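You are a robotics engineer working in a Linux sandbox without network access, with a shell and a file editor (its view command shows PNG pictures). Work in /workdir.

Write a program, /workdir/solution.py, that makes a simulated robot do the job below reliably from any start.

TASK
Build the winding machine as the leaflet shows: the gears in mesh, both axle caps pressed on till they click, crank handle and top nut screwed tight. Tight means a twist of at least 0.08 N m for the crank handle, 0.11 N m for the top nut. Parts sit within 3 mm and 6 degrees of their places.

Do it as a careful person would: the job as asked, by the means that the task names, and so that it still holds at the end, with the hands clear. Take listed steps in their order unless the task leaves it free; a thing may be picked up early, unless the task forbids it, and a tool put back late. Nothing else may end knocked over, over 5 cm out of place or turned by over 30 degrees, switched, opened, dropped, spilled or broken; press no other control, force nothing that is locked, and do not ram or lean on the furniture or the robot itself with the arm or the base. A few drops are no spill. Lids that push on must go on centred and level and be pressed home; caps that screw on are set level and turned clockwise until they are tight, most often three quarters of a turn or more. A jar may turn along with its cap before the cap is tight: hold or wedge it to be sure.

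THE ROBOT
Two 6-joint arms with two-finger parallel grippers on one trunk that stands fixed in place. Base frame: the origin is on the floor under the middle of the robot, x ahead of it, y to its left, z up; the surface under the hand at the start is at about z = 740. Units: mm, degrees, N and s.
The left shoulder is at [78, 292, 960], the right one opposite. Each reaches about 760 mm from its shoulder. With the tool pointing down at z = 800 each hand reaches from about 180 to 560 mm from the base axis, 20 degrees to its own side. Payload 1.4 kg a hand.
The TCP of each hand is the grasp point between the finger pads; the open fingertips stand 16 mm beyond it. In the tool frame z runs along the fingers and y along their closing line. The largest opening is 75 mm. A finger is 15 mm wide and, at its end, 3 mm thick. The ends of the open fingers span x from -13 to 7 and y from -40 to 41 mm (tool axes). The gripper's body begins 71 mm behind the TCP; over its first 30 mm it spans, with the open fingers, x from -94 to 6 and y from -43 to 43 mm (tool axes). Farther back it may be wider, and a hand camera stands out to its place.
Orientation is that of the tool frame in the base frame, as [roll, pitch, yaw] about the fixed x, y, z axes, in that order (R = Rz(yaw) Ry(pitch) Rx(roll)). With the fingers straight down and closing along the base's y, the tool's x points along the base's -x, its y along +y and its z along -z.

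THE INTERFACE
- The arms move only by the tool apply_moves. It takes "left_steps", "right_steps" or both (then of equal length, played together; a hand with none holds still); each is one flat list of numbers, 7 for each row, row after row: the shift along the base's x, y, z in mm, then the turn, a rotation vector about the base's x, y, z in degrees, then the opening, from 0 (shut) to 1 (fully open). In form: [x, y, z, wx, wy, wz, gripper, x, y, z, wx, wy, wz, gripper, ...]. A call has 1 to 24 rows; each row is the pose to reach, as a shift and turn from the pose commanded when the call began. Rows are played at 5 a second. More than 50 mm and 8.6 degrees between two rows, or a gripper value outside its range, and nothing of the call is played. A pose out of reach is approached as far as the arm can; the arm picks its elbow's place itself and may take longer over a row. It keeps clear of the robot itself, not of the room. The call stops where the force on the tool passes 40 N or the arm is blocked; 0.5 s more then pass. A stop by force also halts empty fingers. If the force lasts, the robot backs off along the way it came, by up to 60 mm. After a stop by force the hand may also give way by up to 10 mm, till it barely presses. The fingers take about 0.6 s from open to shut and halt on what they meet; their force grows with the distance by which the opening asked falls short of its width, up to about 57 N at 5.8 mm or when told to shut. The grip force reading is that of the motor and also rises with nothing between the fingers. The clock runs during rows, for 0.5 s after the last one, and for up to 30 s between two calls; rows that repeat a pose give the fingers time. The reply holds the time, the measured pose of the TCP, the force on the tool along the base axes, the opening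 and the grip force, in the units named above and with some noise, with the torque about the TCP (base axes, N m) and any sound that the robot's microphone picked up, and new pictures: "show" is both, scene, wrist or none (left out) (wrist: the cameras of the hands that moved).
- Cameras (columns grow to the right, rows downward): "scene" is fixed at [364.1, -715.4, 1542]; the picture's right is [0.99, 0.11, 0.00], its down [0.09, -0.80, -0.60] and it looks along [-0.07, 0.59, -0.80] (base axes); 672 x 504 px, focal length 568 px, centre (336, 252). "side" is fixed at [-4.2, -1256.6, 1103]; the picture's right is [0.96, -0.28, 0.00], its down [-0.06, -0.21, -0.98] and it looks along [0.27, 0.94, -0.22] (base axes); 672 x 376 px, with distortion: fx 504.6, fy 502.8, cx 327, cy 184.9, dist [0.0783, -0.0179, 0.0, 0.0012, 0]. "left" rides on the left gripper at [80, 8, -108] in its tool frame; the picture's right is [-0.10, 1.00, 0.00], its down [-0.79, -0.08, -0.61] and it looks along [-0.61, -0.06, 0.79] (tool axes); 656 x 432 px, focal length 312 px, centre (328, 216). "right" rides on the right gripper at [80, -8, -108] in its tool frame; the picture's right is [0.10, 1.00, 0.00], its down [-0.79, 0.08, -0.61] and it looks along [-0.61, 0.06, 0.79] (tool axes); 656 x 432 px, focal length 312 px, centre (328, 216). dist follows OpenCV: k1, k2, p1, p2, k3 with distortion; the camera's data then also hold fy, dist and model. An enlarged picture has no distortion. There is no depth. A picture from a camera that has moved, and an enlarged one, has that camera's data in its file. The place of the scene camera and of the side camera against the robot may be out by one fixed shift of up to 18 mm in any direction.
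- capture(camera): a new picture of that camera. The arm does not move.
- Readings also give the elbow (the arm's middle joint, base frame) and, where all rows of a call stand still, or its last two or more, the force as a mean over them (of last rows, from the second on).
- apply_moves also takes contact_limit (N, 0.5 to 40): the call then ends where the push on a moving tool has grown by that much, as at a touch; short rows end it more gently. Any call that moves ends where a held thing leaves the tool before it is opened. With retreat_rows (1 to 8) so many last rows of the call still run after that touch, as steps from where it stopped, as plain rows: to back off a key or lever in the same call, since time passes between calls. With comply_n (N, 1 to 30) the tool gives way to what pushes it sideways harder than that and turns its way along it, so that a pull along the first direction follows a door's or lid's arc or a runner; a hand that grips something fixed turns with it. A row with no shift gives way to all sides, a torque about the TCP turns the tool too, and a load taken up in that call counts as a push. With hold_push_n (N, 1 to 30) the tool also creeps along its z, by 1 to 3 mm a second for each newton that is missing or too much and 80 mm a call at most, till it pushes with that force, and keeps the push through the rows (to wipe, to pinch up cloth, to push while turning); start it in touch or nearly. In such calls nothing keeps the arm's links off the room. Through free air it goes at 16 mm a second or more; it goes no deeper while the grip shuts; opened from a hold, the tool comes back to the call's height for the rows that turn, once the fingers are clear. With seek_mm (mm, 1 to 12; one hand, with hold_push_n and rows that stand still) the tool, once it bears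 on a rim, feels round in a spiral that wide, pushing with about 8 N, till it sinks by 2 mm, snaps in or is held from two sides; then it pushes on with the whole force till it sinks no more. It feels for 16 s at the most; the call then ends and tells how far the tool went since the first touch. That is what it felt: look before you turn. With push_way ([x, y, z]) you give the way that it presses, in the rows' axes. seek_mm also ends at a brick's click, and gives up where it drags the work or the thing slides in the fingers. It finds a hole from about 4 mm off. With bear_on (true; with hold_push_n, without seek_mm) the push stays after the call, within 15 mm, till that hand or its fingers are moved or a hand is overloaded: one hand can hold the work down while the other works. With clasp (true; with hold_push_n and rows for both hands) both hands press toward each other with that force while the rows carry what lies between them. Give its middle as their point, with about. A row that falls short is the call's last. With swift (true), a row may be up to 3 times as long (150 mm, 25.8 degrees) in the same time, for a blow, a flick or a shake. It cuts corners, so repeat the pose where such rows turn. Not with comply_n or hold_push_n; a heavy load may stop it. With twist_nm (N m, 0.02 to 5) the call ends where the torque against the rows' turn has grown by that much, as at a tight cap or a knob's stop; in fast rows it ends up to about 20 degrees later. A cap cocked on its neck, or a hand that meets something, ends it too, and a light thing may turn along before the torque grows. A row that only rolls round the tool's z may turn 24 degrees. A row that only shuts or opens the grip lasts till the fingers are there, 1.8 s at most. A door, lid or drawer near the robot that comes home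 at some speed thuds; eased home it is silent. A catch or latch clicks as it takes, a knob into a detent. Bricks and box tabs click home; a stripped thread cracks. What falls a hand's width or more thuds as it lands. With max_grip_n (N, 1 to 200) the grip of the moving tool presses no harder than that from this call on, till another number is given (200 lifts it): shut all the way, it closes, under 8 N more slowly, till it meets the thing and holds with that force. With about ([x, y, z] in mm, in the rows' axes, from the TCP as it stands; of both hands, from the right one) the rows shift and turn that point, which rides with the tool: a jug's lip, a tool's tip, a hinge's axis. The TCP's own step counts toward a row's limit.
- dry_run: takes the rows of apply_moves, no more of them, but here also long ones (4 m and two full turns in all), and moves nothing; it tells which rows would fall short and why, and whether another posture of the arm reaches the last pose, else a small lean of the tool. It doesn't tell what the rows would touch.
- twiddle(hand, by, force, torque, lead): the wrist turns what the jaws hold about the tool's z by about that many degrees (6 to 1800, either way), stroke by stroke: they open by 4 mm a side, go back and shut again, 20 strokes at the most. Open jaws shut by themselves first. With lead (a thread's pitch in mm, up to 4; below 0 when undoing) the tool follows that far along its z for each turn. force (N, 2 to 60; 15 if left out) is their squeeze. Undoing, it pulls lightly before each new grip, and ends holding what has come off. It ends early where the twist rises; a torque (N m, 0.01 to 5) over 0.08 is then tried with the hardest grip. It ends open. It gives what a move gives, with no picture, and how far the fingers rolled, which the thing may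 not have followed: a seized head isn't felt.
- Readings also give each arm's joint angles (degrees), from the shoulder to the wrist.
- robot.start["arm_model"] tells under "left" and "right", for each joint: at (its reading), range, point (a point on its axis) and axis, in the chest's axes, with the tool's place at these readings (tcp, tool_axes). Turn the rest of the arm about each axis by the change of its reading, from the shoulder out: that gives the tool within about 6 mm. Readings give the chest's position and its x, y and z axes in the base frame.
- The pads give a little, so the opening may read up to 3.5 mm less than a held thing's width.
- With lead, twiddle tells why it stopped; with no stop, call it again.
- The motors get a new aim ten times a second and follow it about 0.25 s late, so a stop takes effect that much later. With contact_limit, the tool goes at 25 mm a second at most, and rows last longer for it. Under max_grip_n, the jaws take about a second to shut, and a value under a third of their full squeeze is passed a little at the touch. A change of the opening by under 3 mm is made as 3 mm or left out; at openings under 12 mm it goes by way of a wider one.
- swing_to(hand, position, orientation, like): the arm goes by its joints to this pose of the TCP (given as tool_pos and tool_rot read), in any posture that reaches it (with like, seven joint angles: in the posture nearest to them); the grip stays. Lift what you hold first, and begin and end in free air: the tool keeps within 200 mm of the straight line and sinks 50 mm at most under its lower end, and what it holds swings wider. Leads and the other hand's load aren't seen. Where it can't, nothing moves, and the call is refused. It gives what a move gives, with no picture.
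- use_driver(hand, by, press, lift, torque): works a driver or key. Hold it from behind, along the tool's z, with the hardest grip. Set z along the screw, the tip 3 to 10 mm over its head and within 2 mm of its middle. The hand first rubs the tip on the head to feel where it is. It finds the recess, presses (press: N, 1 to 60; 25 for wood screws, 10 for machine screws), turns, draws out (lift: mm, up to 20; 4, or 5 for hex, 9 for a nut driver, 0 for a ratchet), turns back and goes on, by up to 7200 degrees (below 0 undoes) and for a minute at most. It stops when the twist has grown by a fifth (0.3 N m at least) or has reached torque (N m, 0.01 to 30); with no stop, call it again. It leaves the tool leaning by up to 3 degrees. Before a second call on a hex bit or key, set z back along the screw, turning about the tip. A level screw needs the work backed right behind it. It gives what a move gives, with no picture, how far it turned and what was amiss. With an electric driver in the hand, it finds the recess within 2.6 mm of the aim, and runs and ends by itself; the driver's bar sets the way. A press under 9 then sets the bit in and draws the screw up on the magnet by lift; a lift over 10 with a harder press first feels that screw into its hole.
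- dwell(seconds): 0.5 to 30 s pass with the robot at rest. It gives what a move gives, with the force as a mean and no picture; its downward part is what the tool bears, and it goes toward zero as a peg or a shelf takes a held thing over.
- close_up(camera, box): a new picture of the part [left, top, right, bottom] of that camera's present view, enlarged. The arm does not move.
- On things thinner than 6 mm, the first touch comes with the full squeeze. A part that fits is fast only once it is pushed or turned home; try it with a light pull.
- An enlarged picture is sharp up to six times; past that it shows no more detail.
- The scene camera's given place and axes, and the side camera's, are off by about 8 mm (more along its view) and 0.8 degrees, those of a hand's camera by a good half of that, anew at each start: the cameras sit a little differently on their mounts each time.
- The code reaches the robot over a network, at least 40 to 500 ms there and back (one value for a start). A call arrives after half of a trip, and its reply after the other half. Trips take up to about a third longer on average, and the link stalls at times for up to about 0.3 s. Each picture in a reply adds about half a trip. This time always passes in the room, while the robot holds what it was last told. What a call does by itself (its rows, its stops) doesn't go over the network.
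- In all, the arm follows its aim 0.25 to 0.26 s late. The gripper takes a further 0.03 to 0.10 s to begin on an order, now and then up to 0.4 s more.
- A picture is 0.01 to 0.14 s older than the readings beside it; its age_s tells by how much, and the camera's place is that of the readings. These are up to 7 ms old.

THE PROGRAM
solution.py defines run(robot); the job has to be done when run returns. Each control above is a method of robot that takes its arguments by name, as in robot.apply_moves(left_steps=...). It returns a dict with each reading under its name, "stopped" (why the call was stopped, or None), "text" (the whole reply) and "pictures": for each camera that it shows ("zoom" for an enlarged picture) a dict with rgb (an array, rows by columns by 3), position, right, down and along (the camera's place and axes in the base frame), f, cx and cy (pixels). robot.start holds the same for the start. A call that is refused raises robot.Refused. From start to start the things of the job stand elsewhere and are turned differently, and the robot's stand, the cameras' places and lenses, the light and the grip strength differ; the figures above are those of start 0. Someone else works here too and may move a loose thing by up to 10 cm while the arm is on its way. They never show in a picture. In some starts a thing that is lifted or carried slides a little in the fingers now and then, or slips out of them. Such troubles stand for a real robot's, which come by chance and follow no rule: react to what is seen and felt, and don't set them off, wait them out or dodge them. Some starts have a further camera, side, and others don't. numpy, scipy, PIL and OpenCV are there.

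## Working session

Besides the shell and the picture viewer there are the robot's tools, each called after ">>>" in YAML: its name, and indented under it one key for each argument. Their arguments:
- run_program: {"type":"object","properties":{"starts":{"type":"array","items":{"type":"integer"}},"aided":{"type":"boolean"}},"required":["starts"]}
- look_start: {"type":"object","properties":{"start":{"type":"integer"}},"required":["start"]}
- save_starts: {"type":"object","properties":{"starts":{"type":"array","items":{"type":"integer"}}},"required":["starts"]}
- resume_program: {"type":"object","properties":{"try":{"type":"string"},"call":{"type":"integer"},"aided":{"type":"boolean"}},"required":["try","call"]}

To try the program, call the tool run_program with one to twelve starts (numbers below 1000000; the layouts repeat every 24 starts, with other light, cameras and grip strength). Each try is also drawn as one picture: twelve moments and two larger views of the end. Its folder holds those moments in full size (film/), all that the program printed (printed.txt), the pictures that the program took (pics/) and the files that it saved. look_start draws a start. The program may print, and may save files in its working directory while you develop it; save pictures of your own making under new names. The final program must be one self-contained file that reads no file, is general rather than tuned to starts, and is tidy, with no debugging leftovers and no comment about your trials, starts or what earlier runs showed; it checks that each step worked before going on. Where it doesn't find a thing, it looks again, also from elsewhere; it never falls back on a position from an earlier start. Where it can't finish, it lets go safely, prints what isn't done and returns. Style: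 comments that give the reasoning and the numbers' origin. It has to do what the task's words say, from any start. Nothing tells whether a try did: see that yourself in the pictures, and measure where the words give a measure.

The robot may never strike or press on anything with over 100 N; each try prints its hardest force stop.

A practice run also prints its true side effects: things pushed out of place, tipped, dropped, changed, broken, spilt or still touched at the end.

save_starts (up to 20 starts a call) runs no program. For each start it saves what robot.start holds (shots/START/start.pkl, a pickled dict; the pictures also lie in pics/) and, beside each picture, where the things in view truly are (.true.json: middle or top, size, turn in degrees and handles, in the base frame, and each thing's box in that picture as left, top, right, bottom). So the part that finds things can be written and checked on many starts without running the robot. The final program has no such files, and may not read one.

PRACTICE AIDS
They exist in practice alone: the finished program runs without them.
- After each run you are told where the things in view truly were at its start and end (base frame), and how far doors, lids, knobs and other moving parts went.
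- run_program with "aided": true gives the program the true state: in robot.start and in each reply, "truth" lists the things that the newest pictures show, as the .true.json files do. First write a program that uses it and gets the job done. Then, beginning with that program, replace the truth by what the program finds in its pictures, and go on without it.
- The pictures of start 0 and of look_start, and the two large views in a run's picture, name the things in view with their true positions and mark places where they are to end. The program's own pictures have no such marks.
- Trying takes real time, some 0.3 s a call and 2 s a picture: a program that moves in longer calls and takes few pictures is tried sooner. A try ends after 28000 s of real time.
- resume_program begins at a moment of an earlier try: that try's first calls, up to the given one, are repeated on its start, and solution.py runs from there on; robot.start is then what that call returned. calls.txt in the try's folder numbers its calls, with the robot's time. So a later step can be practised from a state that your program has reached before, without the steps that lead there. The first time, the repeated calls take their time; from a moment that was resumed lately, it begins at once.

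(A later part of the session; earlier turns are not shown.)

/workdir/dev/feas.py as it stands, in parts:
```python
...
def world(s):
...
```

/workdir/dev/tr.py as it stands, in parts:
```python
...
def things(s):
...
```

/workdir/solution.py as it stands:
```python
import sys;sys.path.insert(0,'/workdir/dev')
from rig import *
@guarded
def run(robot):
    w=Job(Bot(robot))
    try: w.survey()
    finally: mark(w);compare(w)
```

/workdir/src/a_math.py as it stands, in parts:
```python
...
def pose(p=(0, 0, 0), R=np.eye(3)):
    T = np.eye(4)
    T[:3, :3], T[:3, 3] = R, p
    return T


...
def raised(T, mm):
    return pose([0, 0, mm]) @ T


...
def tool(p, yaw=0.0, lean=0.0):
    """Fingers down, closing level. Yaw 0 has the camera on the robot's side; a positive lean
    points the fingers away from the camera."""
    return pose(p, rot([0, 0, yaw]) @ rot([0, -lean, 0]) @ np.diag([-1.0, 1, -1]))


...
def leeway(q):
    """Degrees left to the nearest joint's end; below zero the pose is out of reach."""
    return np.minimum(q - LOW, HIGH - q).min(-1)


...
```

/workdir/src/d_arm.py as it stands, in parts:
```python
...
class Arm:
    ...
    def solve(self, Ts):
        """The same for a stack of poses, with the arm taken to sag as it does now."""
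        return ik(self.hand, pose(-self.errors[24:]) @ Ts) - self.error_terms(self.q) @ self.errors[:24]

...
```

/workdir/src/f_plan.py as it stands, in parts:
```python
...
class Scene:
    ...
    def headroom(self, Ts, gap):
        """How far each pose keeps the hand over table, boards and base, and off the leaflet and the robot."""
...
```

```bash
cd /workdir; cat src/i_find.py dev/rig.py dev/feas.py; cat l.sh m.py
```

```text
from h_hands import *

# ---------------------------------------------------------------- finding things by colour and outline

# Per part: its colour, the stretch of its axis that shows this colour, and the tilts at which it can rest.
# Small tilts are those on a board's edge; near 90 it lies on its side, at 180 on its head.
LOOKS = {LARGE: ("wood", 0, 22, (0,)), IDLER: ("wood", 0, 22, (0, 10, 180)), PLATE: ("wood", 0, 16, (0,)),
         SPINDLE: ("wood", 0, 68, (0, 12, 100)), CORE: ("wood", 0, 60, (0, 12, 94, 180)),
         HANDLE: ("wood", 7.9, 60, (0, 84, 96)), GUIDE: ("wood", 15.1, 89, (0, 90)),
         CAP: ("red", 0, 14, (0, 22, 90, 180)), NUT: ("brass", 0, 17, (0, 15, 90, 180))}
CELL = 4.0
CHART = np.stack(np.meshgrid(np.arange(120, 900, CELL), np.arange(-700, 620, CELL), [TABLE + 8]), -1)[:, :, 0]


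def hull(pixels):
    return cv2.convexHull(np.asarray(pixels, np.float32))[:, 0]


def centroid(polygon):
    m = cv2.moments(polygon)
    return np.array([m["m10"], m["m01"]]) / (m["m00"] + 1e-9)


def tints(pic):
    """Logarithms of red over green, green over blue, and brightness."""
    r, g, b = np.log(cv2.GaussianBlur(pic.rgb.astype(np.float32), (0, 0), 0.8) + 4).transpose(2, 0, 1)
    return np.dstack([r - g, g - b, (r + g + b) / 3])


class Overview:
    """A whole picture, sorted into colours. Light and camera tint everything alike, so colours are told by
    how they differ from the table, which is the bluest large thing in view."""

    def __init__(self, pic, camera, mount, fingers):
        self.pic, self.camera = pic, camera
        v, u = np.mgrid[4:pic.size[1]:8, 4:pic.size[0]:8]
        rays = np.dstack([(np.dstack([u, v]) - pic.centre) / pic.f, np.ones(u.shape)]).reshape(-1, 3)
        hidden = fingers.hides(apply(mount, 300 * rays), mount[:3, 3]).reshape(u.shape)
        self.clear = cv2.resize(cv2.dilate(np.uint8(hidden), np.ones((3, 3))), tuple(pic.size), interpolation=0) == 0
        self.cells = apply(inv(camera), CHART)
        F = tints(pic)
        work = self.charted(self.clear) & (np.abs(CHART[..., :2] - [450, -40]) < [190, 520]).all(-1)
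        table = self.charted(F)[work] if work.sum() > 200 else F[self.clear]
        table = table[table[:, 2] > np.median(table[:, 2]) - 0.6]
        red, yellow, bright = (F - np.median(table[table[:, 1] < np.percentile(table[:, 1], 10) + 0.08], 0)).transpose(2, 0, 1)
        # Typical (red, yellow): light wood 0.18, 0.31; dark 0.31, 0.32; brass 0.2, 0.66; caps 0.9, 0; boards -0.36, 0.21.
        self.masks = {"red": red - yellow > 0.42, "brass": (yellow > 0.46) & (yellow - red > 0.3) & (red > 0),
                      "green": red < -0.18, "white": (bright > 0.25) & (np.abs(red) < 0.12) & (yellow < 0.17)}
        self.masks["wood"] = (red > 0.06) & (yellow > 0.15) & ~self.masks["red"]
        self.dark = (red > 0.25) & (bright < -0.35)

    def charted(self, image):
        """What the picture shows at each of the chart's cells."""
        u = np.where(self.cells[..., 2:] > 30, self.pic.pixels(self.cells), -9).astype(np.float32)
        return cv2.remap(image.astype(np.float32), u[..., 0], u[..., 1], cv2.INTER_NEAREST).astype(image.dtype)

    def outline(self, points):
        return hull(self.pic.pixels(apply(inv(self.camera), points)))

    def point(self, pixel, z):
        ray = self.camera[:3, :3] @ np.r_[(pixel - self.pic.centre) / self.pic.f, 1]
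        return self.camera[:3, 3] + ray * (z - self.camera[2, 3]) / min(ray[2], -0.05)

    def blobs(self, colour, known):
        """Outlines of the patches of this colour that lie wholly in view and belong to no known thing."""
        mask = np.uint8(self.masks[colour] & self.clear)
        for thing in known:
            for solid in thing.shape.solids:
                P = apply(thing.pose, np.vstack([p for p, _ in solid.edges(np.array([1e3, 0, 0]), 6)]))
                if solid.hole or apply(inv(self.camera), P)[:, 2].min() < 30:
                    continue
                covered = cv2.dilate(cv2.fillConvexPoly(0 * mask, np.int32(self.outline(P)), 1), np.ones((5, 5))) > 0
                if thing.shape in SLABS and solid is thing.shape.solids[0]:
                    covered &= (thing.shape is BASE and colour == "wood") & ~self.dark
                mask[covered] = 0
        mask = cv2.morphologyEx(mask, cv2.MORPH_OPEN, np.ones((3, 3)))
        rim = cv2.dilate(np.uint8(~self.clear), np.ones((3, 3)), borderValue=1) > 0
        paper = cv2.dilate(np.uint8(self.masks["white"]), np.ones((7, 7))) > 0  # the leaflet shows parts too
        for contour in cv2.findContours(mask, cv2.RETR_LIST, cv2.CHAIN_APPROX_NONE)[0]:
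            u = contour[:, 0]
            if cv2.contourArea(contour, True) < -15 and rim[u[:, 1], u[:, 0]].mean() < 0.1 and (
                    paper[u[:, 1], u[:, 0]].mean() < 0.6):
                yield hull(u + 0.6 * (u - u.mean(0)) / (np.linalg.norm(u - u.mean(0), axis=1)[:, None] + 1e-6))

    def guesses(self, blob, shape, scene):
        """For each way in which the part can rest, the pose that covers the blob best, with the overlap."""
        _, low, high, tilts = LOOKS[shape]
        body = shape.corners[(shape.corners[:, 2] >= low) & (shape.corners[:, 2] <= high)]
        middle, area = centroid(blob), cv2.contourArea(blob)
        spot = self.point(middle, TABLE + 15)
        if not 150 < spot[0] < 800 or abs(spot[1]) > 660 or np.linalg.norm(spot - self.camera[:3, 3]) > 540:
            return
        for tilt in tilts:
            tries = []
            for way in np.arange(0, 360, 360 if tilt % 180 == 0 else 15 if tilt > 45 else 60):
                T = pose(spot, rot([0, 0, way]) @ rot([0, tilt, 0]))
                for _ in range(3):
                    P = apply(T, shape.corners)
                    T = raised(T, (scene.ground(P) - P[:, 2]).max())
                    z, outline = apply(T, body)[:, 2].mean(), self.outline(apply(T, body))
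                    shift = middle - centroid(outline)
                    T = pose(self.point(middle, z) - self.point(middle - shift, z)) @ T
                shared = cv2.intersectConvexConvex(blob, np.float32(outline + shift))[0]
                tries.append((shared / (area + cv2.contourArea(outline) - shared), T))
                if tries[0][0] < 0.25:
                    break
            yield max(tries, key=lambda t: t[0])


class Chart:
    """The table from above, pieced together from overviews."""

    def __init__(self):
        self.seen, self.votes = 0, dict.fromkeys(("wood", "green", "white"), 0)

    def add(self, view):
        clear = view.charted(view.clear) * (300 / np.maximum(view.cells[..., 2], 300)) ** 4
        # Later pictures count more, since things may have been moved.
        self.seen = 0.5 * self.seen + clear
        for colour in self.votes:
            self.votes[colour] = 0.5 * self.votes[colour] + clear * (2 * view.charted(view.masks[colour]) - 1)

    def rectangle(self, colour, size, yaws, where):
        """The pose, among the cells where, of the rectangle with most of this colour in it and least around it."""
        share, best = np.float32(self.votes[colour] / (self.seen + 1e-4)), (-1, None)
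        n = int(np.hypot(*size) / 2 / CELL) + 7
        grid = np.stack(np.meshgrid(*[np.arange(-n, n + 1) * CELL] * 2, [0]), -1)[:, :, 0]
        for yaw in yaws:
            P = (grid @ rot([0, 0, yaw]))[..., :2]
            out = (np.abs(P) - np.divide(size, 2)).max(-1)
            # Of the leaflet only the foot is sought; behind that it goes on.
            inner, ring = out < 0, (out > 0) & (out < 20) & (P[..., 0] < (size[0] / 2 if colour == "white" else np.inf))
            kernel = np.float32(inner / inner.sum() - ring / ring.sum()) / 2
            score = np.where(where, cv2.filter2D(share, -1, kernel, borderType=cv2.BORDER_CONSTANT), -1)
            if score.max() > best[0]:
                best = score.max(), pose([*CHART.reshape(-1, 3)[score.argmax(), :2], TABLE], rot([0, 0, yaw]))
        return best


class Search(Hands):
    def __init__(self, robot):
        super().__init__(robot)
        self.probe = Thing(self.belief, "probe", CAP)

    def overview(self, arm, x, y, distance=400):
        self.park(self.other(arm))
        if arm.gap < 70:
            arm.grip(75)
        if any(self.view(arm, np.array([x, y, TABLE]), mm, -25 * SIDE[arm.hand], 0) for mm in (distance, 280)):
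            return Overview(arm.picture(), arm.camera.pose, arm.camera.local, arm.fingers.shape)

    def find_slab(self, arm, slab, x, y, chart=None):
        """Finds the base or a board near this place: its rectangle by colour, which end is which by edges."""
        colour, size, chart = "wood" if slab is self.base else "green", 2 * slab.shape.hi[:2], chart or Chart()
        near = (np.linalg.norm(CHART[..., :2] - [x, y], axis=-1) < 230) & (CHART[..., 0] > 250)
        aim, slab.known = np.array([x, y]), False
        for shift in ((0, 0), (0, 0), (110, 0), (0, 0), (-80, 0), (0, 130), (0, -130)):
            view = self.overview(arm, *(aim + shift))
            if view is None:
                continue
            chart.add(view)
            score, T = chart.rectangle(colour, size, range(0, 180, 4), near)
            print('rect', slab.name, score, T[:2, 3], heading(T[:, 0]))
            centred, aim = np.linalg.norm(T[:2, 3] - aim - shift) < 120, T[:2, 3] if score > 0.3 else aim
            if score > 0.4 and centred:
                pic, tries = self.zoom(arm, apply(T, slab.shape.corners), 20), []
                for turn in (0, 180):
                    slab.put(T @ spin(turn), spread((12, 12, 0.2), (0.05, 0.05, 4)))
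                    tries.append((self.match(arm, pic, slab)[0], slab.local))
                print('flips', [t[0] for t in tries])
                score, slab.local = max(tries, key=lambda t: t[0])
                if score > 0.55 and self.measure(arm, pic, slab):
                    return
                slab.known = False
        raise Trouble(f"the {slab.name} is not to be seen")

    def find_leaflet(self, chart):
        """The leaflet is 420 mm wide and leans back by 27 degrees; beside it there is 100 mm more room."""
        where = (CHART[..., 0] > self.base.pose[0, 3] + 100) & (np.abs(CHART[..., 1]) < 170)
        score, T = chart.rectangle("white", (50, 420), range(-6, 7, 3), where)
        print('leaflet', score, T[:2, 3], heading(T[:, 0]))
        self.leaflet = T @ pose([-25, 0, 0], rot([0, 27, 0]))

    def spot(self, arm, view):
        """Tells what each unexplained patch of a part's colour is, by its edges in an enlarged picture."""
        loose = [t for t in self.things.values() if t.shape in LOOKS and (t.parent is None or not t.known)]
        scene = self.scene()
        for colour in ("red", "brass", "wood"):
            for blob in list(view.blobs(colour, [t for t in self.things.values() if t.known])):
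                guesses = sorted(((overlap, shape, T) for shape in {t.shape for t in loose} if LOOKS[shape][0] == colour
                                  for overlap, T in view.guesses(blob, shape, scene)), key=lambda g: -g[0])[:6]
                guesses = [g for g in guesses if g[0] > max(0.55, guesses[0][0] - 0.2)]
                if all(t.known for t in loose if any(g[1] is t.shape for g in guesses)):
                    continue
                pic, tries = self.zoom(arm, apply(guesses[0][2], guesses[0][1].corners), 10), []
                for overlap, shape, T in guesses:
                    doubt = np.kron(np.eye(2), T[:3, :3]) @ spread(0, (8, 8, max(shape.period / 3, 1)))
                    self.probe.shape = shape
                    self.probe.put(T, spread((4, 4, 2.5), 0) + doubt @ np.kron(np.eye(2), T[:3, :3]).T)
                    score = self.match(arm, pic, self.probe)[0]
                    # Seen from below a part has fewer edges to miss, so an odd rest pose has to fit clearly better.
                    odd = angle(T[:3, 2], UP) > 45 and shape is not HANDLE
                    tries.append((score + overlap / 2 - 0.07 * odd, score, shape, T, self.belief.P[self.probe.at, self.probe.at].copy()))
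                print('tries', [(next(k for k, v in KIT.items() if v is t[2])[-6:], round(angle(t[3][:3, 2], UP)), round(t[1], 2), round(2 * (t[0] - t[1]), 2)) for t in tries])
                _, score, shape, T, cov = max(tries, key=lambda t: t[0])
                missing = [t for t in loose if t.shape is shape and not t.known]
                if score > 0.5 and missing:
                    missing[0].put(T, cov)
                    self.measure(arm, pic, missing[0])
                    if shape is LARGE:
                        self.find_insert(arm, pic, missing[0])

    def find_insert(self, arm, pic, gear):
        """The teeth tell the large gear's turn only up to a tooth; the bright brass tells the rest."""
        ring = np.array([[CRANK, 0, 10] + rot([0, 0, a]) @ [4.3, 0, 0] for a in range(0, 360, 20)])
        T, F = inv(arm.camera.pose) @ gear.pose, tints(pic)
        u = np.float32([pic.pixels(apply(T @ spin(yaw), ring)) for yaw in YAWS])
        brass = np.median(cv2.remap(F[..., 1] - F[..., 0] + 0.3 * F[..., 2], u[..., 0], u[..., 1], cv2.INTER_LINEAR), 1)
        print('insert', np.sort(brass - np.median(brass))[-3:])
        gear.local = gear.local @ spin(YAWS[brass.argmax()])
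        return brass.max() - np.median(brass) > 0.2

    def calibrate(self, arm):
        """Views of the base from several sides show how far the arm's readings are off."""
        self.park(self.other(arm))
        for yaw, lean in ((-30, 5), (10, 20), (-70, 5), (-40, 35)):
            if self.view(arm, apply(self.base.pose, [0, 0, 40]), 330, yaw * SIDE[arm.hand], lean):
                if not self.look(arm, self.base, SHOVED):
                    self.find_slab(arm, self.base, *self.base.pose[:2, 3])

    def survey(self):
        for arm in self.arms.values():
            arm.sync()
            arm.grip(75)
            self.measure(arm, arm.picture(), arm.fingers)
        self.find_slab(self.arms["right"], self.base, 420, -20)
        chart = Chart()
        for arm in self.arms["right"], self.arms["left"]:
            self.calibrate(arm)
            x, y = self.base.pose[:2, 3]
            for spot in ((x + 170, 80), (x + 130, 330), (x - 70, 330)):
                view = self.overview(arm, spot[0], y / 2 + spot[1] * SIDE[arm.hand])
                if view:
                    chart.add(view)
                    self.spot(arm, view)
            self.find_slab(arm, self.things[arm.hand + " board"], x, y / 2 + 320 * SIDE[arm.hand], chart)
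        self.find_leaflet(chart)
        for part in self.things.values():
            if not part.known:
                self.find(part)

    def find(self, part):
        """Looks for a part all over the table, first where it was last."""
        x, y = self.base.pose[:2, 3]
        spots = [(x + dx, y / 2 + dy, 400) for dx in (-110, 40, 190) for dy in (-450, -270, -90, 90, 270, 450)]
        last = part.mid[:2] if part.mid.any() else np.array([x, y + (-330 if part.shape in (LARGE, IDLER, SPINDLE, CAP, HANDLE) else 330)])
        spots.sort(key=lambda s: np.linalg.norm(s[:2] - last))
        part.known = False
        for x, y, distance in [(*last, 300)] + spots + [(x + 60, y + 70, 280) for x, y, _ in spots]:
            arm = min((a for a in self.arms.values() if not a.held), key=lambda a: -y * SIDE[a.hand])
            view = self.overview(arm, x, y, distance)
            if view:
                self.spot(arm, view)
            if part.known:
                return
        raise Trouble(f"the {part.name} is not to be seen")
"""practice harness: truth seeding, logging, checkpoints"""
import sys,glob,importlib;sys.path.insert(0,'/workdir/src')
top=importlib.import_module(sorted(glob.glob('/workdir/src/?_*.py'))[-1].split('/')[-1][:-3])
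globals().update({k:v for k,v in vars(top).items() if not k.startswith('__')})
import pickle,time,io,traceback,g_sight,b_shape
np.set_printoptions(precision=2,suppress=True,linewidth=190)
NAMES={'machine base':'base','gear board':'right board','machine parts board':'left board','axle cap':'first cap','axle cap2':'second cap'}
def truth(r):
    d={}
    for t in r.get('truth',[]):
        n=t['name'];n=n+'2' if NAMES.get(n,n) in d else n;d[NAMES.get(n,n)]=t
    return d
class Bot:
    def __init__(s,robot,n=0): s.r=robot;s.n=n;s.start=robot.start;s.Refused=robot.Refused;s.last=robot.start;s.truth=truth(robot.start)
    def __getattr__(s,k):
        def f(**a):
            r=getattr(s.r,k)(**a);s.n+=1
            if 'time_s' in r: s.last=r
            s.truth.update(truth(r))
            for l in r['text'].splitlines():
                if 'sound' in l or 'heard' in l or 'short' in l or 'reach' in l or 'clear' in l: print('   ##',s.n,l[:150])
            if r.get('stopped'): print('   ## stop',s.n,r['stopped'][:150])
            return r
        return f
def draw(pic,items,others=()):
    im=pic.rgb[:,:,::-1].copy()
    for i,(sh,T) in enumerate(items):
        P,V=visible_edges(sh,T,pic,[x for j,x in enumerate(items) if j!=i and not isinstance(sh,Fingers)]+list(others),spacing=6)
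        for u in pic.pixels(P): cv2.circle(im,tuple(np.rint(u*16).astype(int)),9,[(255,255,0),(255,0,255),(0,255,255),(255,128,0)][i%4],-1,cv2.LINE_AA,4)
    return im
LOG=[];VERB=[1]
_match=Sight.match;_measure=Sight.measure
def match(s,arm,pic,t,*a,**k):
    r=_match(s,arm,pic,t,*a,**k);s._m.append(r);return r
def measure(s,arm,pic,t,*a,**k):
    s._m=[];T0=t.seen_from(arm.camera)[0];c=time.process_time();ok=_measure(s,arm,pic,t,*a,**k);c=time.process_time()-c
    T=t.seen_from(arm.camera)[0];d=gap6(T,T0,t.shape.mid);n=s.robot.n
    if VERB[0]: print(f'   {n} {arm.hand[0]} {t.name[-8:]:8s} f{pic.f:.0f} sc',*[f'{m[0]:.2f}' for m in s._m],'d',np.round(d,1),f'{c:.1f}s' if ok else 'FAILED')
    cv2.imwrite(f'd{n:04d}{t.name[-4:].strip()}.jpg',draw(pic,[(t.shape,T)],s.hiders(arm,t)),[1,85])
    LOG.append(dict(n=n,name=t.name,hand=arm.hand,jpg=cv2.imencode('.jpg',pic.rgb,[1,97])[1],f=pic.f,c=pic.centre,T=T,T0=T0,cam=arm.camera.pose,gap=arm.gap,tool=inv(arm.camera.local),q=arm.q,way=arm.way,held=t.parent is arm,W=t.pose,score=max(m[0] for m in s._m),ok=ok,
       all={o.name:o.pose for o in s.things.values() if o.known}))
    s._m=[];return ok
Sight.match=match;Sight.measure=measure;Sight._m=[]
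def seed(w,n,t):
    sh=KIT[n];c=np.array(t['centre']);R=rot([0,0,t['yaw']])
    if 'board' in n: c[2]=740+sh.mid[2]
    if n=="base": c[2]=740.6+sh.mid[2]
    w.things[n].put(pose(c-R@sh.mid,R),spread((1,1,.4),(1,1,1) if t['tilt']==0 else (12,12,3)) if sh not in SLABS else spread((1,1,.2),(.05,.05,.6)))
SHAPES={k:v for k,v in vars(top).items() if isinstance(v,Shape)}
class P(pickle.Pickler):
    def persistent_id(s,o):
        if isinstance(o,Bot): return 'robot'
        if isinstance(o,Shape): return next((k for k,v in SHAPES.items() if v is o),None)
def mark(w,name=''):
    P(open(f'cp{w.robot.n}.pkl','wb')).dump({k:v for k,v in w.__dict__.items() if k!='steps'});print(f'== checkpoint {w.robot.n} {name} t={w.robot.last["time_s"]:.0f} real={time.time()-T00:.0f} cpu={time.process_time():.0f}')
def restore(cls,robot,run,n,start='*'):
    bot=Bot(robot,n)
    class U(pickle.Unpickler):
        def persistent_load(s,k): return bot if k=='robot' else SHAPES[k]
    d=U(open(glob.glob(f'/workdir/runs/{run:03d}_start{start}/cp{n}.pkl')[0],'rb')).load()
    return revive(cls,d)
def revive(cls,d):
    w=cls.__new__(cls);w.__dict__.update(d);o=Steps.__init__;Steps.__init__=lambda s,r:None
    try: cls.__init__(w,None)
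    finally: Steps.__init__=o
    w.__dict__.update(d);return w
def whole(w,first=0,last=10):
    for st in w.steps[first:last]:
        print('=====',st[0]);w.build(*st)
        try: rel(w,st[0])
        except KeyError: pass
        mark(w)
def rel(w,n):
    T=w.robot.truth;b=T['base'];t=T[n] if 'cap' not in n else min([T['first cap'],T['second cap']],key=lambda c:np.linalg.norm(w.things[n].mid-c['centre']));p=rot([0,0,-b['yaw']])@(np.array(t['centre'])-b['centre'])
    print(f'   TRUE {n}: in base',p[:2],'foot',t['foot_top_z'][0]-761,'top',t['foot_top_z'][1]-761,'yaw',wrap(t['yaw']-b['yaw']),'tilt',t['tilt'],'base',b['centre'][:2],b['yaw'],b['tilt'])
def trace(cls,*names):
    for n in names:
        def mk(f,n):
            def g(s,*a,**k):
                r=f(s,*a,**k);print(f' {s.robot.n} {n}',*[x.name if isinstance(x,Thing) else x.hand if isinstance(x,Arm) else f'{x:.1f}' for x in a if isinstance(x,(Thing,Arm,float,int))],'->',f'{r:.2f}' if isinstance(r,(float,bool,np.bool_)) else r if isinstance(r,np.ndarray) and r.ndim==1 else '');return r
            return g
        setattr(cls,n,mk(getattr(cls,n),n))
T00=time.time()
def done(): pickle.dump(LOG,open('log.pkl','wb'))
def guarded(f):
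    def run(robot):
        out=sys.stdout;sys.stdout=open('log.txt','w',buffering=1)
        try: f(robot)
        except BaseException as e:
            traceback.print_exc(file=sys.stdout);print('EXC',repr(e)[:200],[f'{x.name}:{x.lineno}' for x in traceback.extract_tb(e.__traceback__)[-5:]],file=out)
        finally: sys.stdout.flush();sys.stdout=out;done()
    return run

def layout(robot):
    from tr import things
    c=truth(robot.start)['base']['centre']
    return min(range(20),key=lambda s:np.linalg.norm(np.subtract(things(s)['machine base']['centre'],c)))
def compare(w):
    tr=w.robot.truth;out=[]
    for n,t in w.things.items():
        if not t.known: out.append(f'{n} MISSING');continue
        c=min([tr[k] for k in tr if k==n or ('cap' in k and 'cap' in n)],key=lambda c:np.linalg.norm(t.mid-c['centre']),default=None)
        if c is None: continue
        d=t.mid-c['centre'];out.append(f"{n[-7:]} {d[0]:.0f},{d[1]:.0f},{d[2]:.0f} t{angle(t.pose[:3,2],UP):.0f}/{c['tilt']}"+(f" y{wrap(heading(t.pose[:,0])-c['yaw'],360 if t.shape is LARGE else t.shape.period):.0f}" if t.shape.period else ''))
    l=tr.get('machine leaflet')
    print('CMP',' | '.join(out),'| leaflet',w.leaflet[:2,3]-l['centre'][:2] if l and w.leaflet is not None else None)
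_ov=Overview.__init__
def ov(s,pic,*a):
    _ov(s,pic,*a);im=pic.rgb[...,::-1]//2
    for k,c in dict(wood=(0,70,127),red=(0,0,127),brass=(0,127,127),green=(0,80,0),white=(127,0,127)).items(): im[s.masks[k]&s.clear]+=np.uint8(c)
    cv2.imwrite(f'd{BOT[0].n:04d}over.jpg',im)
Overview.__init__=ov
BOT=[None];_bi=Bot.__init__
def bi(s,*a): _bi(s,*a);BOT[0]=s
Bot.__init__=bi

_follow=Arm.follow
def follow(s,path,*a,**k):
    q=s.q
    try: _follow(s,path,*a,**k)
    except Stopped as e: print('FOLLOW',s.robot.n,e,'from',q,'to',path[-1],'at',s.q,s.reply[s.hand+'_joint angles'],s.pose[:3,3],s.reply[s.hand+'_force']);raise
Arm.follow=follow

_ti=Trouble.__init__
def ti(s,*a):
    _ti(s,*a);print('TROUBLE',BOT[0] and BOT[0].n,*a,[f'{x.name}:{x.lineno}' for x in traceback.extract_stack()[:-1] if 'src' in x.filename][-6:])
Trouble.__init__=ti
"""offline: which parts have a direct plan / hand-over in each layout (truth seeded)"""
import sys;sys.path.insert(0,'/workdir/dev')
from rig import *
from tr import things
class R: pass
def world(s):
    r=R();r.start=pickle.load(open(f'/workdir/shots/{s}/start.pkl','rb'));w=Job(r);tr=things(s);rnd=np.random.default_rng(s)
    for k,t in tr.items():
        n=NAMES.get(k,k)
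        if n in KIT:
            seed(w,n,t);p=w.things[n]
            if t['tilt']>3:
                # lean away from the nearest board's middle
                b=min([tr[b] for b in tr if 'board' in b],key=lambda b:np.linalg.norm(np.subtract(b['centre'],t['centre'])))
                d=rot([0,0,-b['yaw']])@np.subtract(t['centre'],b['centre']);e=np.abs(d[:2])-[110,140];d=np.eye(3)[e.argmax()]*np.sign(d[e.argmax()])
                a=heading(d)+b['yaw'] if t['tilt']<45 else rnd.uniform(0,360)
                Rm=rot([0,0,a])@rot([0,t['tilt'],0]);p.local=pose(t['centre']-Rm@p.shape.mid,Rm)
    l=tr.get('machine leaflet');x=l['centre'][0] if l else tr['gear board']['centre'][0]+270
    w.leaflet=pose([x-96,l['centre'][1] if l else -50,740],rot([0,27,0]))
    for a in w.arms.values(): a.arrive(a.joints_for(tool([270,400*SIDE[a.hand],970])))
    return w
def put_in(w,part,seat,T=None):
    part.put(inv(w.base.pose)@(seat() if T is None else T),spread(.1,.1),w.base)
if __name__=='__main__':
  for s in map(int,sys.argv[1:]):
    w=world(s);out=[]
    for name,seat,put,fasten in w.steps:
        part=w.things[name];c=time.time()
        if not part.known: out.append('?');put_in(w,part,seat);continue
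        up=angle(part.pose[:3,2],UP)<45;cost,d=w.plan(part,seat) if up else (0,None);T=None
        if d:
            o=f'{d[0].hand[0]}{cost:.0f}@{angle(d[1][:3,2],-UP):.0f}'
            if part.shape is LARGE:
                Ts=np.array([seat()@spin(y)@d[1] for y in YAWS]);T=Options(w.scene(part),d[0],Ts,d[2]+OPEN,seat.rises).best(seat.window,seat.turned(wrap(YAWS)))[1]@inv(d[1])
        else:
            givers=[a for a in w.arms.values() if not up and any(w.receptions(w.other(a),part,seat))]
            p=w.any_grasp(part,givers) or w.any_grasp(part,w.arms.values())
            if not p: o='NONE'
            elif p[0] in givers:
                a=p[0];part.put(inv(p[1]),spread(1,1),a);a.held=part;a.gap=p[2];m=w.meeting(a,seat);a.held=None
                o=f'pass{a.hand[0]}'+('' if m else 'FAIL')
            else: o='MOVE'+p[0].hand[0]+('' if any(any(w.receptions(a,part,seat)) for a in w.arms.values()) else 'NOSEAT')
        out.append(name.split()[0 if 'gear' in name else 1][:4]+':'+o+(f'({time.time()-c:.0f}s)' if time.time()-c>6 else ''));put_in(w,part,seat,T)
    print(s,*out,flush=True)
#!/bin/bash
# compact log of the newest n runs
for d in $(ls -d /workdir/runs/* | tail -${1:-1}); do echo $d; grep -v "sc 0.[5-9]" $d/log.txt | grep -v '^    [ ~a-z^]*[~^]' | grep -v 'File "/workdir/dev\|r=f(s\|try: f(robot' | awk '/offset/{o=$0;next} {if(o!="")print o;o="";print}' | cut -c1-${2:-140}; done
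import sys,glob,cv2,numpy as np;sys.path.insert(0,'/workdir/dev')
from mos import mosaic
r,s=sys.argv[1].split('_')
d=f'/workdir/runs/{int(r):03d}_start{s}'
fs=[f for n in sys.argv[2:] for f in sorted(glob.glob(f'{d}/d{int(n):04d}*.jpg'))[-1:]]
ims=[cv2.imread(f) for f in fs];g=min(2.2,110/np.mean([i.mean() for i in ims]))
mosaic([np.clip(i*max(g,1),0,255).astype('uint8') for i in ims],min(3,len(fs)) if len(fs)!=4 else 2,'/workdir/v/m.jpg',.75 if len(fs)>4 else .9)
```

```bash
cd /workdir; cat dev/tr.py; python3 - <<'E'
import sys;sys.path.insert(0,'dev')
from tr import things
for s in range(20):
    t=things(s);b=t['machine base']
    print(s,'base',b['centre'][:2],b['yaw'],'| h',*[t['crank handle'][k] for k in ('centre','yaw','tilt','foot_top_z','size')] if 'crank handle' in t else '', '| g',t['yarn guide']['centre'][:2] if 'yarn guide' in t else None,t['yarn guide']['yaw'] if 'yarn guide' in t else None)
E
```

```text
import json,numpy as np
def things(s):
    T={}
    for cam in ['scene','right','left','side']:
        for t in json.load(open(f'/workdir/shots/{s}/pics/000_{cam}.true.json'))['things']:
            T[(t['name'],tuple(t['centre']))]=t
    d={}
    for k,t in sorted(T.items()): d[k[0]+'2' if k[0] in d else k[0]]=t
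    return d
0 base [383.0, -14.0] 141.0 | h [378.0, -450.0, 753.0] -178.0 98 [735.0, 770.0] [21.0, 21.0, 60.0] | g [432.0, 359.0] 4.0
1 base [460.0, 65.0] 131.0 | h [359.0, -292.0, 750.0] -162.0 90 [738.0, 763.0] [21.0, 21.0, 60.0] | g [559.0, 448.0] -4.0
2 base [497.0, -49.0] -70.0 | h [602.0, -317.0, 755.0] 171.0 88 [740.0, 771.0] [21.0, 21.0, 60.0] | g [510.0, 368.0] 9.0
3 base [396.0, -107.0] -13.0 | h [525.0, -536.0, 749.0] 115.0 88 [734.0, 765.0] [21.0, 21.0, 60.0] | g [478.0, 292.0] -2.0
4 base [430.0, -60.0] 10.0 | h [363.0, -300.0, 755.0] -109.0 88 [740.0, 771.0] [21.0, 21.0, 60.0] | g [502.0, 378.0] 9.0
5 base [357.0, 108.0] -7.0 | h [258.0, -192.0, 755.0] 138.0 88 [740.0, 771.0] [21.0, 21.0, 60.0] | g [441.0, 458.0] 1.0
6 base [440.0, -132.0] 62.0 | h [429.0, -385.0, 755.0] 148.0 88 [740.0, 771.0] [21.0, 21.0, 60.0] | g [526.0, 235.0] 0.0
7 base [436.0, -110.0] -99.0 | h [390.0, -293.0, 749.0] -115.0 88 [734.0, 765.0] [21.0, 21.0, 60.0] | g [520.0, 236.0] 0.0
8 base [395.0, -118.0] -9.0 | h [241.0, -409.0, 749.0] -180.0 87 [733.0, 765.0] [21.0, 21.0, 60.0] | g [441.0, 285.0] 10.0
9 base [390.0, -76.0] 163.0 | h [304.0, -389.0, 755.0] 91.0 88 [740.0, 771.0] [21.0, 21.0, 60.0] | g [482.0, 241.0] -2.0
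10 base [523.0, -115.0] -178.0 | h [678.0, -468.0, 755.0] -70.0 88 [740.0, 771.0] [21.0, 21.0, 60.0] | g [644.0, 294.0] -2.0
11 base [377.0, -55.0] -161.0 | h [284.0, -322.0, 755.0] -95.0 87 [739.0, 771.0] [21.0, 21.0, 60.0] | g [467.0, 279.0] -19.0
12 base [501.0, 66.0] -160.0 | h [690.0, -320.0, 749.0] 25.0 88 [734.0, 765.0] [21.0, 21.0, 60.0] | g [578.0, 395.0] -18.0
13 base [384.0, -54.0] -1.0 | h [555.0, -417.0, 749.0] 165.0 88 [734.0, 765.0] [21.0, 21.0, 60.0] | g [462.0, 314.0] -2.0
14 base [451.0, 16.0] -30.0 | h [625.0, -389.0, 750.0] 176.0 90 [739.0, 762.0] [21.0, 21.0, 60.0] | g [493.0, 370.0] -9.0
15 base [483.0, -14.0] -2.0 | h [467.0, -521.0, 749.0] 53.0 88 [734.0, 765.0] [21.0, 21.0, 60.0] | g [583.0, 271.0] -7.0
16 base [401.0, -110.0] 51.0 | h [586.0, -521.0, 755.0] 129.0 88 [740.0, 771.0] [21.0, 21.0, 60.0] | g [532.0, 235.0] 0.0
17 base [324.0, -83.0] -178.0 | h [185.0, -388.0, 749.0] 36.0 87 [733.0, 765.0] [21.0, 21.0, 60.0] | g [424.0, 341.0] 5.0
18 base [368.0, 36.0] -105.0 | h [251.0, -223.0, 752.0] 131.0 97 [735.0, 770.0] [21.0, 21.0, 60.0] | g [456.0, 417.0] 8.0
19 base [405.0, -28.0] -178.0 | h [224.0, -461.0, 749.0] -140.0 87 [733.0, 765.0] [21.0, 21.0, 60.0] | g [456.0, 258.0] 4.0
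```

```bash
cd /workdir; cat > t.py <<'E'
import sys;sys.path.insert(0,'/workdir/dev')
from feas import *
for s in (2,3,10,12,14,16,17,8,11):
    w=world(s);part=w.things['crank handle']
    for n in ('spindle gear','idler gear','large gear','first cap','second cap'): w.things[n].known=False
    scene=w.scene(part);print(s,part.mid,'axis',part.pose[:3,2],'leaflet x',w.leaflet[0,3])
    height,width=HOLDS[HANDLE]
    for arm in w.arms.values():
        Ts=np.array([part.pose @ tool([0, 0, height], yaw, lean) @ pose(-PAD) for yaw in YAWS for lean in (-120, -105, -90, -75, -60, 60, 75, 90, 105, 120)])
        hr=scene.headroom(Ts,width+OPEN);lw=np.minimum(leeway(arm.solve(Ts)),leeway(arm.solve(raised(Ts,35))))
        ok=hr>1.5
        print('  ',arm.hand,'headroom max',hr.max().round(1),'n ok',ok.sum(),'best leeway among ok',lw[ok].max(initial=-99).round(1),'best headroom among reach',hr[lw>5].max(initial=-99).round(1))
E
python3 t.py; grep -h CMP runs/03[34]*/log.txt
```

```text
2 [ 602. -317.  755.] axis [-0.07  1.    0.03] leaflet x 652.0
   left headroom max 2.0 n ok 2 best leeway among ok -11.8 best headroom among reach -99.0
   right headroom max 2.0 n ok 2 best leeway among ok -11.8 best headroom among reach -1.2
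3 [ 525. -536.  749.] axis [0.86 0.51 0.03] leaflet x 594.0
   left headroom max 2.0 n ok 2 best leeway among ok -11.8 best headroom among reach -99.0
   right headroom max 2.0 n ok 2 best leeway among ok 2.0 best headroom among reach 1.0
10 [ 678. -468.  755.] axis [ 0.96 -0.27  0.03] leaflet x 740.0
   left headroom max 2.0 n ok 2 best leeway among ok -11.8 best headroom among reach -99.0
   right headroom max 2.0 n ok 2 best leeway among ok -11.8 best headroom among reach -45.8
12 [ 690. -320.  749.] axis [-0.01  1.    0.03] leaflet x 696.0
   left headroom max 2.0 n ok 1 best leeway among ok -11.8 best headroom among reach -99.0
   right headroom max 2.0 n ok 1 best leeway among ok -11.8 best headroom among reach -6.6
14 [ 625. -389.  750.] axis [ 0.49 -0.87  0.  ] leaflet x 651.0
   left headroom max 0.3 n ok 0 best leeway among ok -99.0 best headroom among reach -99.0
   right headroom max 0.3 n ok 0 best leeway among ok -99.0 best headroom among reach -4.6
16 [ 586. -521.  755.] axis [-0.91 -0.41  0.03] leaflet x 626.0
   left headroom max 2.0 n ok 2 best leeway among ok -11.8 best headroom among reach -99.0
   right headroom max 2.0 n ok 2 best leeway among ok -11.8 best headroom among reach 0.1
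17 [ 185. -388.  749.] axis [ 0.56 -0.83  0.05] leaflet x 553.0
   left headroom max -20.9 n ok 0 best leeway among ok -99.0 best headroom among reach -48.8
   right headroom max -20.9 n ok 0 best leeway among ok -99.0 best headroom among reach -20.9
8 [ 241. -409.  749.] axis [-0.46  0.88  0.05] leaflet x 582.0
   left headroom max 1.8 n ok 1 best leeway among ok -11.8 best headroom among reach -99.0
   right headroom max 1.8 n ok 1 best leeway among ok 39.4 best headroom among reach 1.8
11 [ 284. -322.  755.] axis [0.69 0.72 0.05] leaflet x 603.0
   left headroom max 3.9 n ok 4 best leeway among ok -11.8 best headroom among reach -1.9
   right headroom max 3.9 n ok 4 best leeway among ok 44.2 best headroom among reach 3.9
    print('CMP',' | '.join(out),'| leaflet',w.leaflet[:2,3]-l['centre'][:2] if l else None)
    print('CMP',' | '.join(out),'| leaflet',w.leaflet[:2,3]-l['centre'][:2] if l else None)
CMP base 2,3,-0 t0/0 y-0 | t board 2,2,-0 t0/0 y1 | t board 2,6,-1 t0/0 y-0 | le gear 4,1,-1 t1/0 y0 | er gear 5,0,-11 t168/12 y1 | ge gear 3,1,-4 t1/0 y0 | rst cap 4,1,-3 t179/180 | ond cap 6,0,0 t1/0 | n plate 2,6,-4 t0/0 y0 | ng core -0,6,0 t11/12 | top nut -1,-1,-5 t2/0 |  handle 1,0,3 t88/88 | n guide 8,27,-10 t4/0 y4 | leaflet [-106.97    3.31]
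CMP base -3,-2,-0 t0/0 y1 | right board MISSING | left board MISSING | spindle gear MISSING | idler gear MISSING | large gear MISSING | first cap MISSING | second cap MISSING | yarn plate MISSING | winding core MISSING | top nut MISSING | crank handle MISSING | yarn guide MISSING | leaflet None
```

```bash
cd /workdir; ls runs | tr '\n' ' '; for d in runs/*_start5; do echo $d; ls $d | head -20 | tr '\n' ' '; done; python3 - <<'E'
import cv2,numpy as np
a=[cv2.imread(f'/workdir/shots/17/pics/000_{c}.png') for c in ('scene','side')]
a=[x for x in a if x is not None]
cv2.imwrite('/workdir/v/m.jpg',np.vstack([cv2.resize(x,(900,int(x.shape[0]*900/x.shape[1]))) for x in a]))
E
```

```text
002_start0 003_start11 004_start11 005_start11 006_start11 007_start11 008_start11 008_start13 009_start13 009_start8 010_start12 011_start0 012_start0 013_start0 014_start11 015_start11 016_start11 017_start11 018_start11 019_start11 019_start3 019_start5 020_start5 021_start11 022_start11 023_start11 023_start5 023_start7 024_start11 024_start5 024_start7 025_start5 026_start5 027_start5 028_start5 029_start5 030_start11 030_start2 030_start3 030_start7 031_start7 032_start7 033_start10 033_start17 033_start6 034_start10 runs/019_start5
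calls.txt cp22.pkl cp67.pkl d0002gers.jpg d0004gers.jpg d0007base.jpg d0009base.jpg d0011base.jpg d0013base.jpg d0016base.jpg d0018base.jpg d0020base.jpg d0022base.jpg d0027gear.jpg d0030gear.jpg d0032gear.jpg d0039gear.jpg d0043gear.jpg d0044base.jpg d0046gear.jpg runs/020_start5
calls.txt dry.pkl film film.png log.pkl log.txt pics printed.txt solution.py runs/023_start5
calls.txt cp22.pkl d0002gers.jpg d0004gers.jpg d0007base.jpg d0009base.jpg d0011base.jpg d0013base.jpg d0016base.jpg d0018base.jpg d0020base.jpg d0022base.jpg d0026uide.jpg d0030uide.jpg d0033uide.jpg d0035uide.jpg film film.png log.pkl log.txt runs/024_start5
calls.txt cp13.pkl cp39.pkl cp42.pkl cp44.pkl cp46.pkl cp48.pkl cp50.pkl cp52.pkl cp54.pkl d0002gers.jpg d0004gers.jpg d0007base.jpg d0009base.jpg d0011base.jpg d0013base.jpg d0016nut.jpg d0019nut.jpg d0021nut.jpg d0027nut.jpg runs/025_start5
calls.txt cp55.pkl cp58.pkl cp61.pkl cp64.pkl cp67.pkl cp70.pkl cp73.pkl d0043nut.jpg d0044base.jpg d0046nut.jpg d0047base.jpg d0054nut.jpg d0055base.jpg d0057nut.jpg d0058base.jpg d0060nut.jpg d0061base.jpg d0063nut.jpg d0064base.jpg runs/026_start5
calls.txt cp76.pkl cp79.pkl d0075nut.jpg d0076base.jpg d0078nut.jpg d0079base.jpg film film.png log.pkl log.txt pics printed.txt solution.py runs/027_start5
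calls.txt cp107.pkl cp115.pkl cp123.pkl cp131.pkl cp139.pkl cp147.pkl cp155.pkl cp163.pkl cp75.pkl cp83.pkl cp91.pkl cp99.pkl d0074nut.jpg d0075base.jpg d0082nut.jpg d0083base.jpg d0090nut.jpg d0091base.jpg d0098nut.jpg runs/028_start5
calls.txt cp171.pkl cp179.pkl cp187.pkl cp195.pkl cp203.pkl d0170nut.jpg d0171base.jpg d0178nut.jpg d0179base.jpg d0186nut.jpg d0187base.jpg d0194nut.jpg d0195base.jpg d0202nut.jpg d0203base.jpg film film.png log.pkl log.txt runs/029_start5
calls.txt film film.png log.pkl log.txt pics printed.txt solution.py 
```

View /workdir/v/m.jpg

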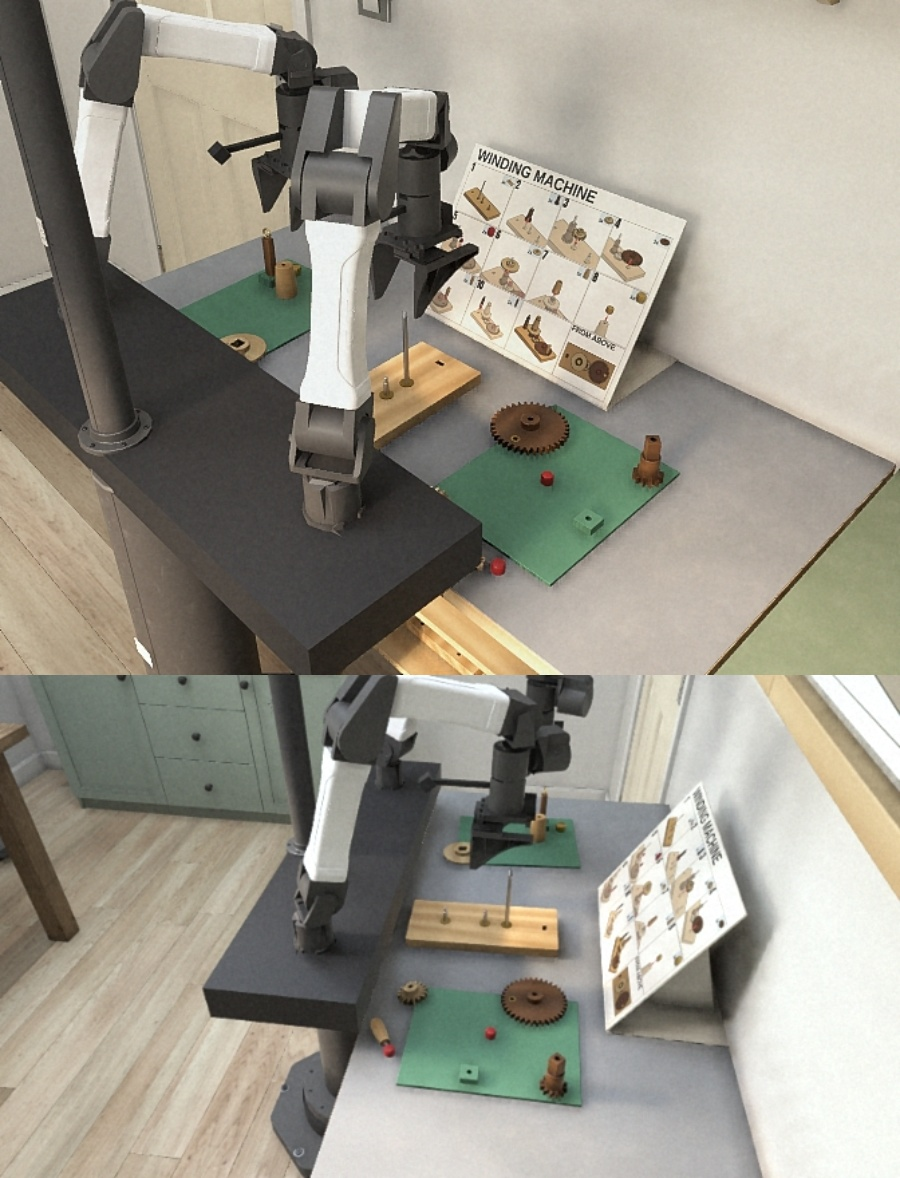

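```bash
cd /workdir; cat runs/020_start5/solution.py; head -c 2500 runs/020_start5/log.txt; python3 - <<'E'
import sys;sys.path.insert(0,'dev')
from tr import things
for s in range(20):
    t=things(s)
    print(s,[(k[:9],v['centre'][:2]) for k,v in t.items() if v['centre'][0]<250 and 'board' not in k], [(k[:9],v['centre'][:2]) for k,v in t.items() if (v['centre'][0]-60)**2+(abs(v['centre'][1])-300)**2>540**2 and 'board' not in k and 'leaf' not in k])
E
```

```text
import sys;sys.path.insert(0,'/workdir/dev')
from rig import *
@guarded
def run(robot):
    w=Job(Bot(robot));L,a=w.arms['left'],w.arms['right']
    for x in (L,a): x.sync()
    L.travel(ik('left',tool([270,400,970])))
    a.travel(ik('right',tool([300,-280,1000])))
    out=[];rng=np.random.default_rng(0);shown=0
    while len(out)<110:
        x,y=rng.uniform(170,290),rng.uniform(-520,0);yaw=rng.uniform(-150,150);lean=rng.uniform(-40,45)
        Ts=[tool([x,y,z],yaw,lean) for z in np.arange(960,745,-10)]
        if min(leeway('right',T) for T in Ts)<3: continue
        rows=[float(v) for T in Ts for v in (*gap6(T,a.aim),.6)]
        try: r=robot.dry_run(right_steps=rows)
        except robot.Refused as e: print('refused',e);continue
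        out.append((x,y,yaw,lean,r['text']))
        if shown<2 and 'short' in r['text']: print(r.keys(),r['text']);shown+=1
    pickle.dump(out,open('dry.pkl','wb'))
dict_keys(['stopped', 'text', 'right hand would fall short', 'pictures']) right hand would fall short: row 10, 11, 12, 13, 14, 15, 16, 17, 18, 19, 20, 21, 22 (row 10: the arm would meet the robot's body; short by 6.0 mm and 0.0 degrees; no clear posture reaches the last pose from here; it does with the tool turned by [13.0, -2.0, 7.0] degrees about the base axes)
dict_keys(['stopped', 'text', 'right hand would fall short', 'pictures']) right hand would fall short: row 18, 19, 20, 21, 22 (row 18: the arm would meet the robot's body; short by 4.0 mm and 0.0 degrees; no clear posture reaches the last pose from here; it does with the tool turned by [-8.0, 13.0, 0.0] degrees about the base axes)
0 [] []
1 [] [('large gea', [622.0, -218.0]), ('top nut', [669.0, 468.0])]
2 [] [('crank han', [602.0, -317.0]), ('large gea', [616.0, -447.0]), ('top nut', [600.0, 365.0])]
3 [] [('axle cap2', [570.0, -500.0])]
4 [] [('axle cap2', [605.0, -387.0]), ('spindle g', [630.0, -257.0])]
5 [('idler gea', [221.0, -275.0]), ('spindle g', [244.0, -121.0]), ('yarn plat', [224.0, 412.0])] []
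6 [] [('axle cap2', [566.0, -559.0])]
7 [] [('yarn plat', [599.0, 233.0])]
8 [('crank han', [241.0, -409.0])] []
9 [] [('axle cap2', [555.0, -517.0])]
10 [] [('crank han', [678.0, -468.0]), ('yarn guid', [644.0, 294.0]), ('yarn plat', [717.0, 207.0])]
11 [] []
12 [] [('crank han', [690.0, -320.0]), ('large gea', [601.0, -175.0])]
13 [] []
14 [] [('crank han', [625.0, -389.0]), ('large gea', [616.0, -287.0])]
15 [] [('axle cap2', [590.0, -505.0]), ('winding c', [672.0, 240.0])]
16 [] [('axle cap', [548.0, -532.0]), ('axle cap2', [617.0, -476.0]), ('crank han', [586.0, -521.0])]
17 [('axle cap', [207.0, -421.0]), ('crank han', [185.0, -388.0]), ('idler gea', [219.0, -287.0])] []
18 [] []
19 [('crank han', [224.0, -461.0])] []
```

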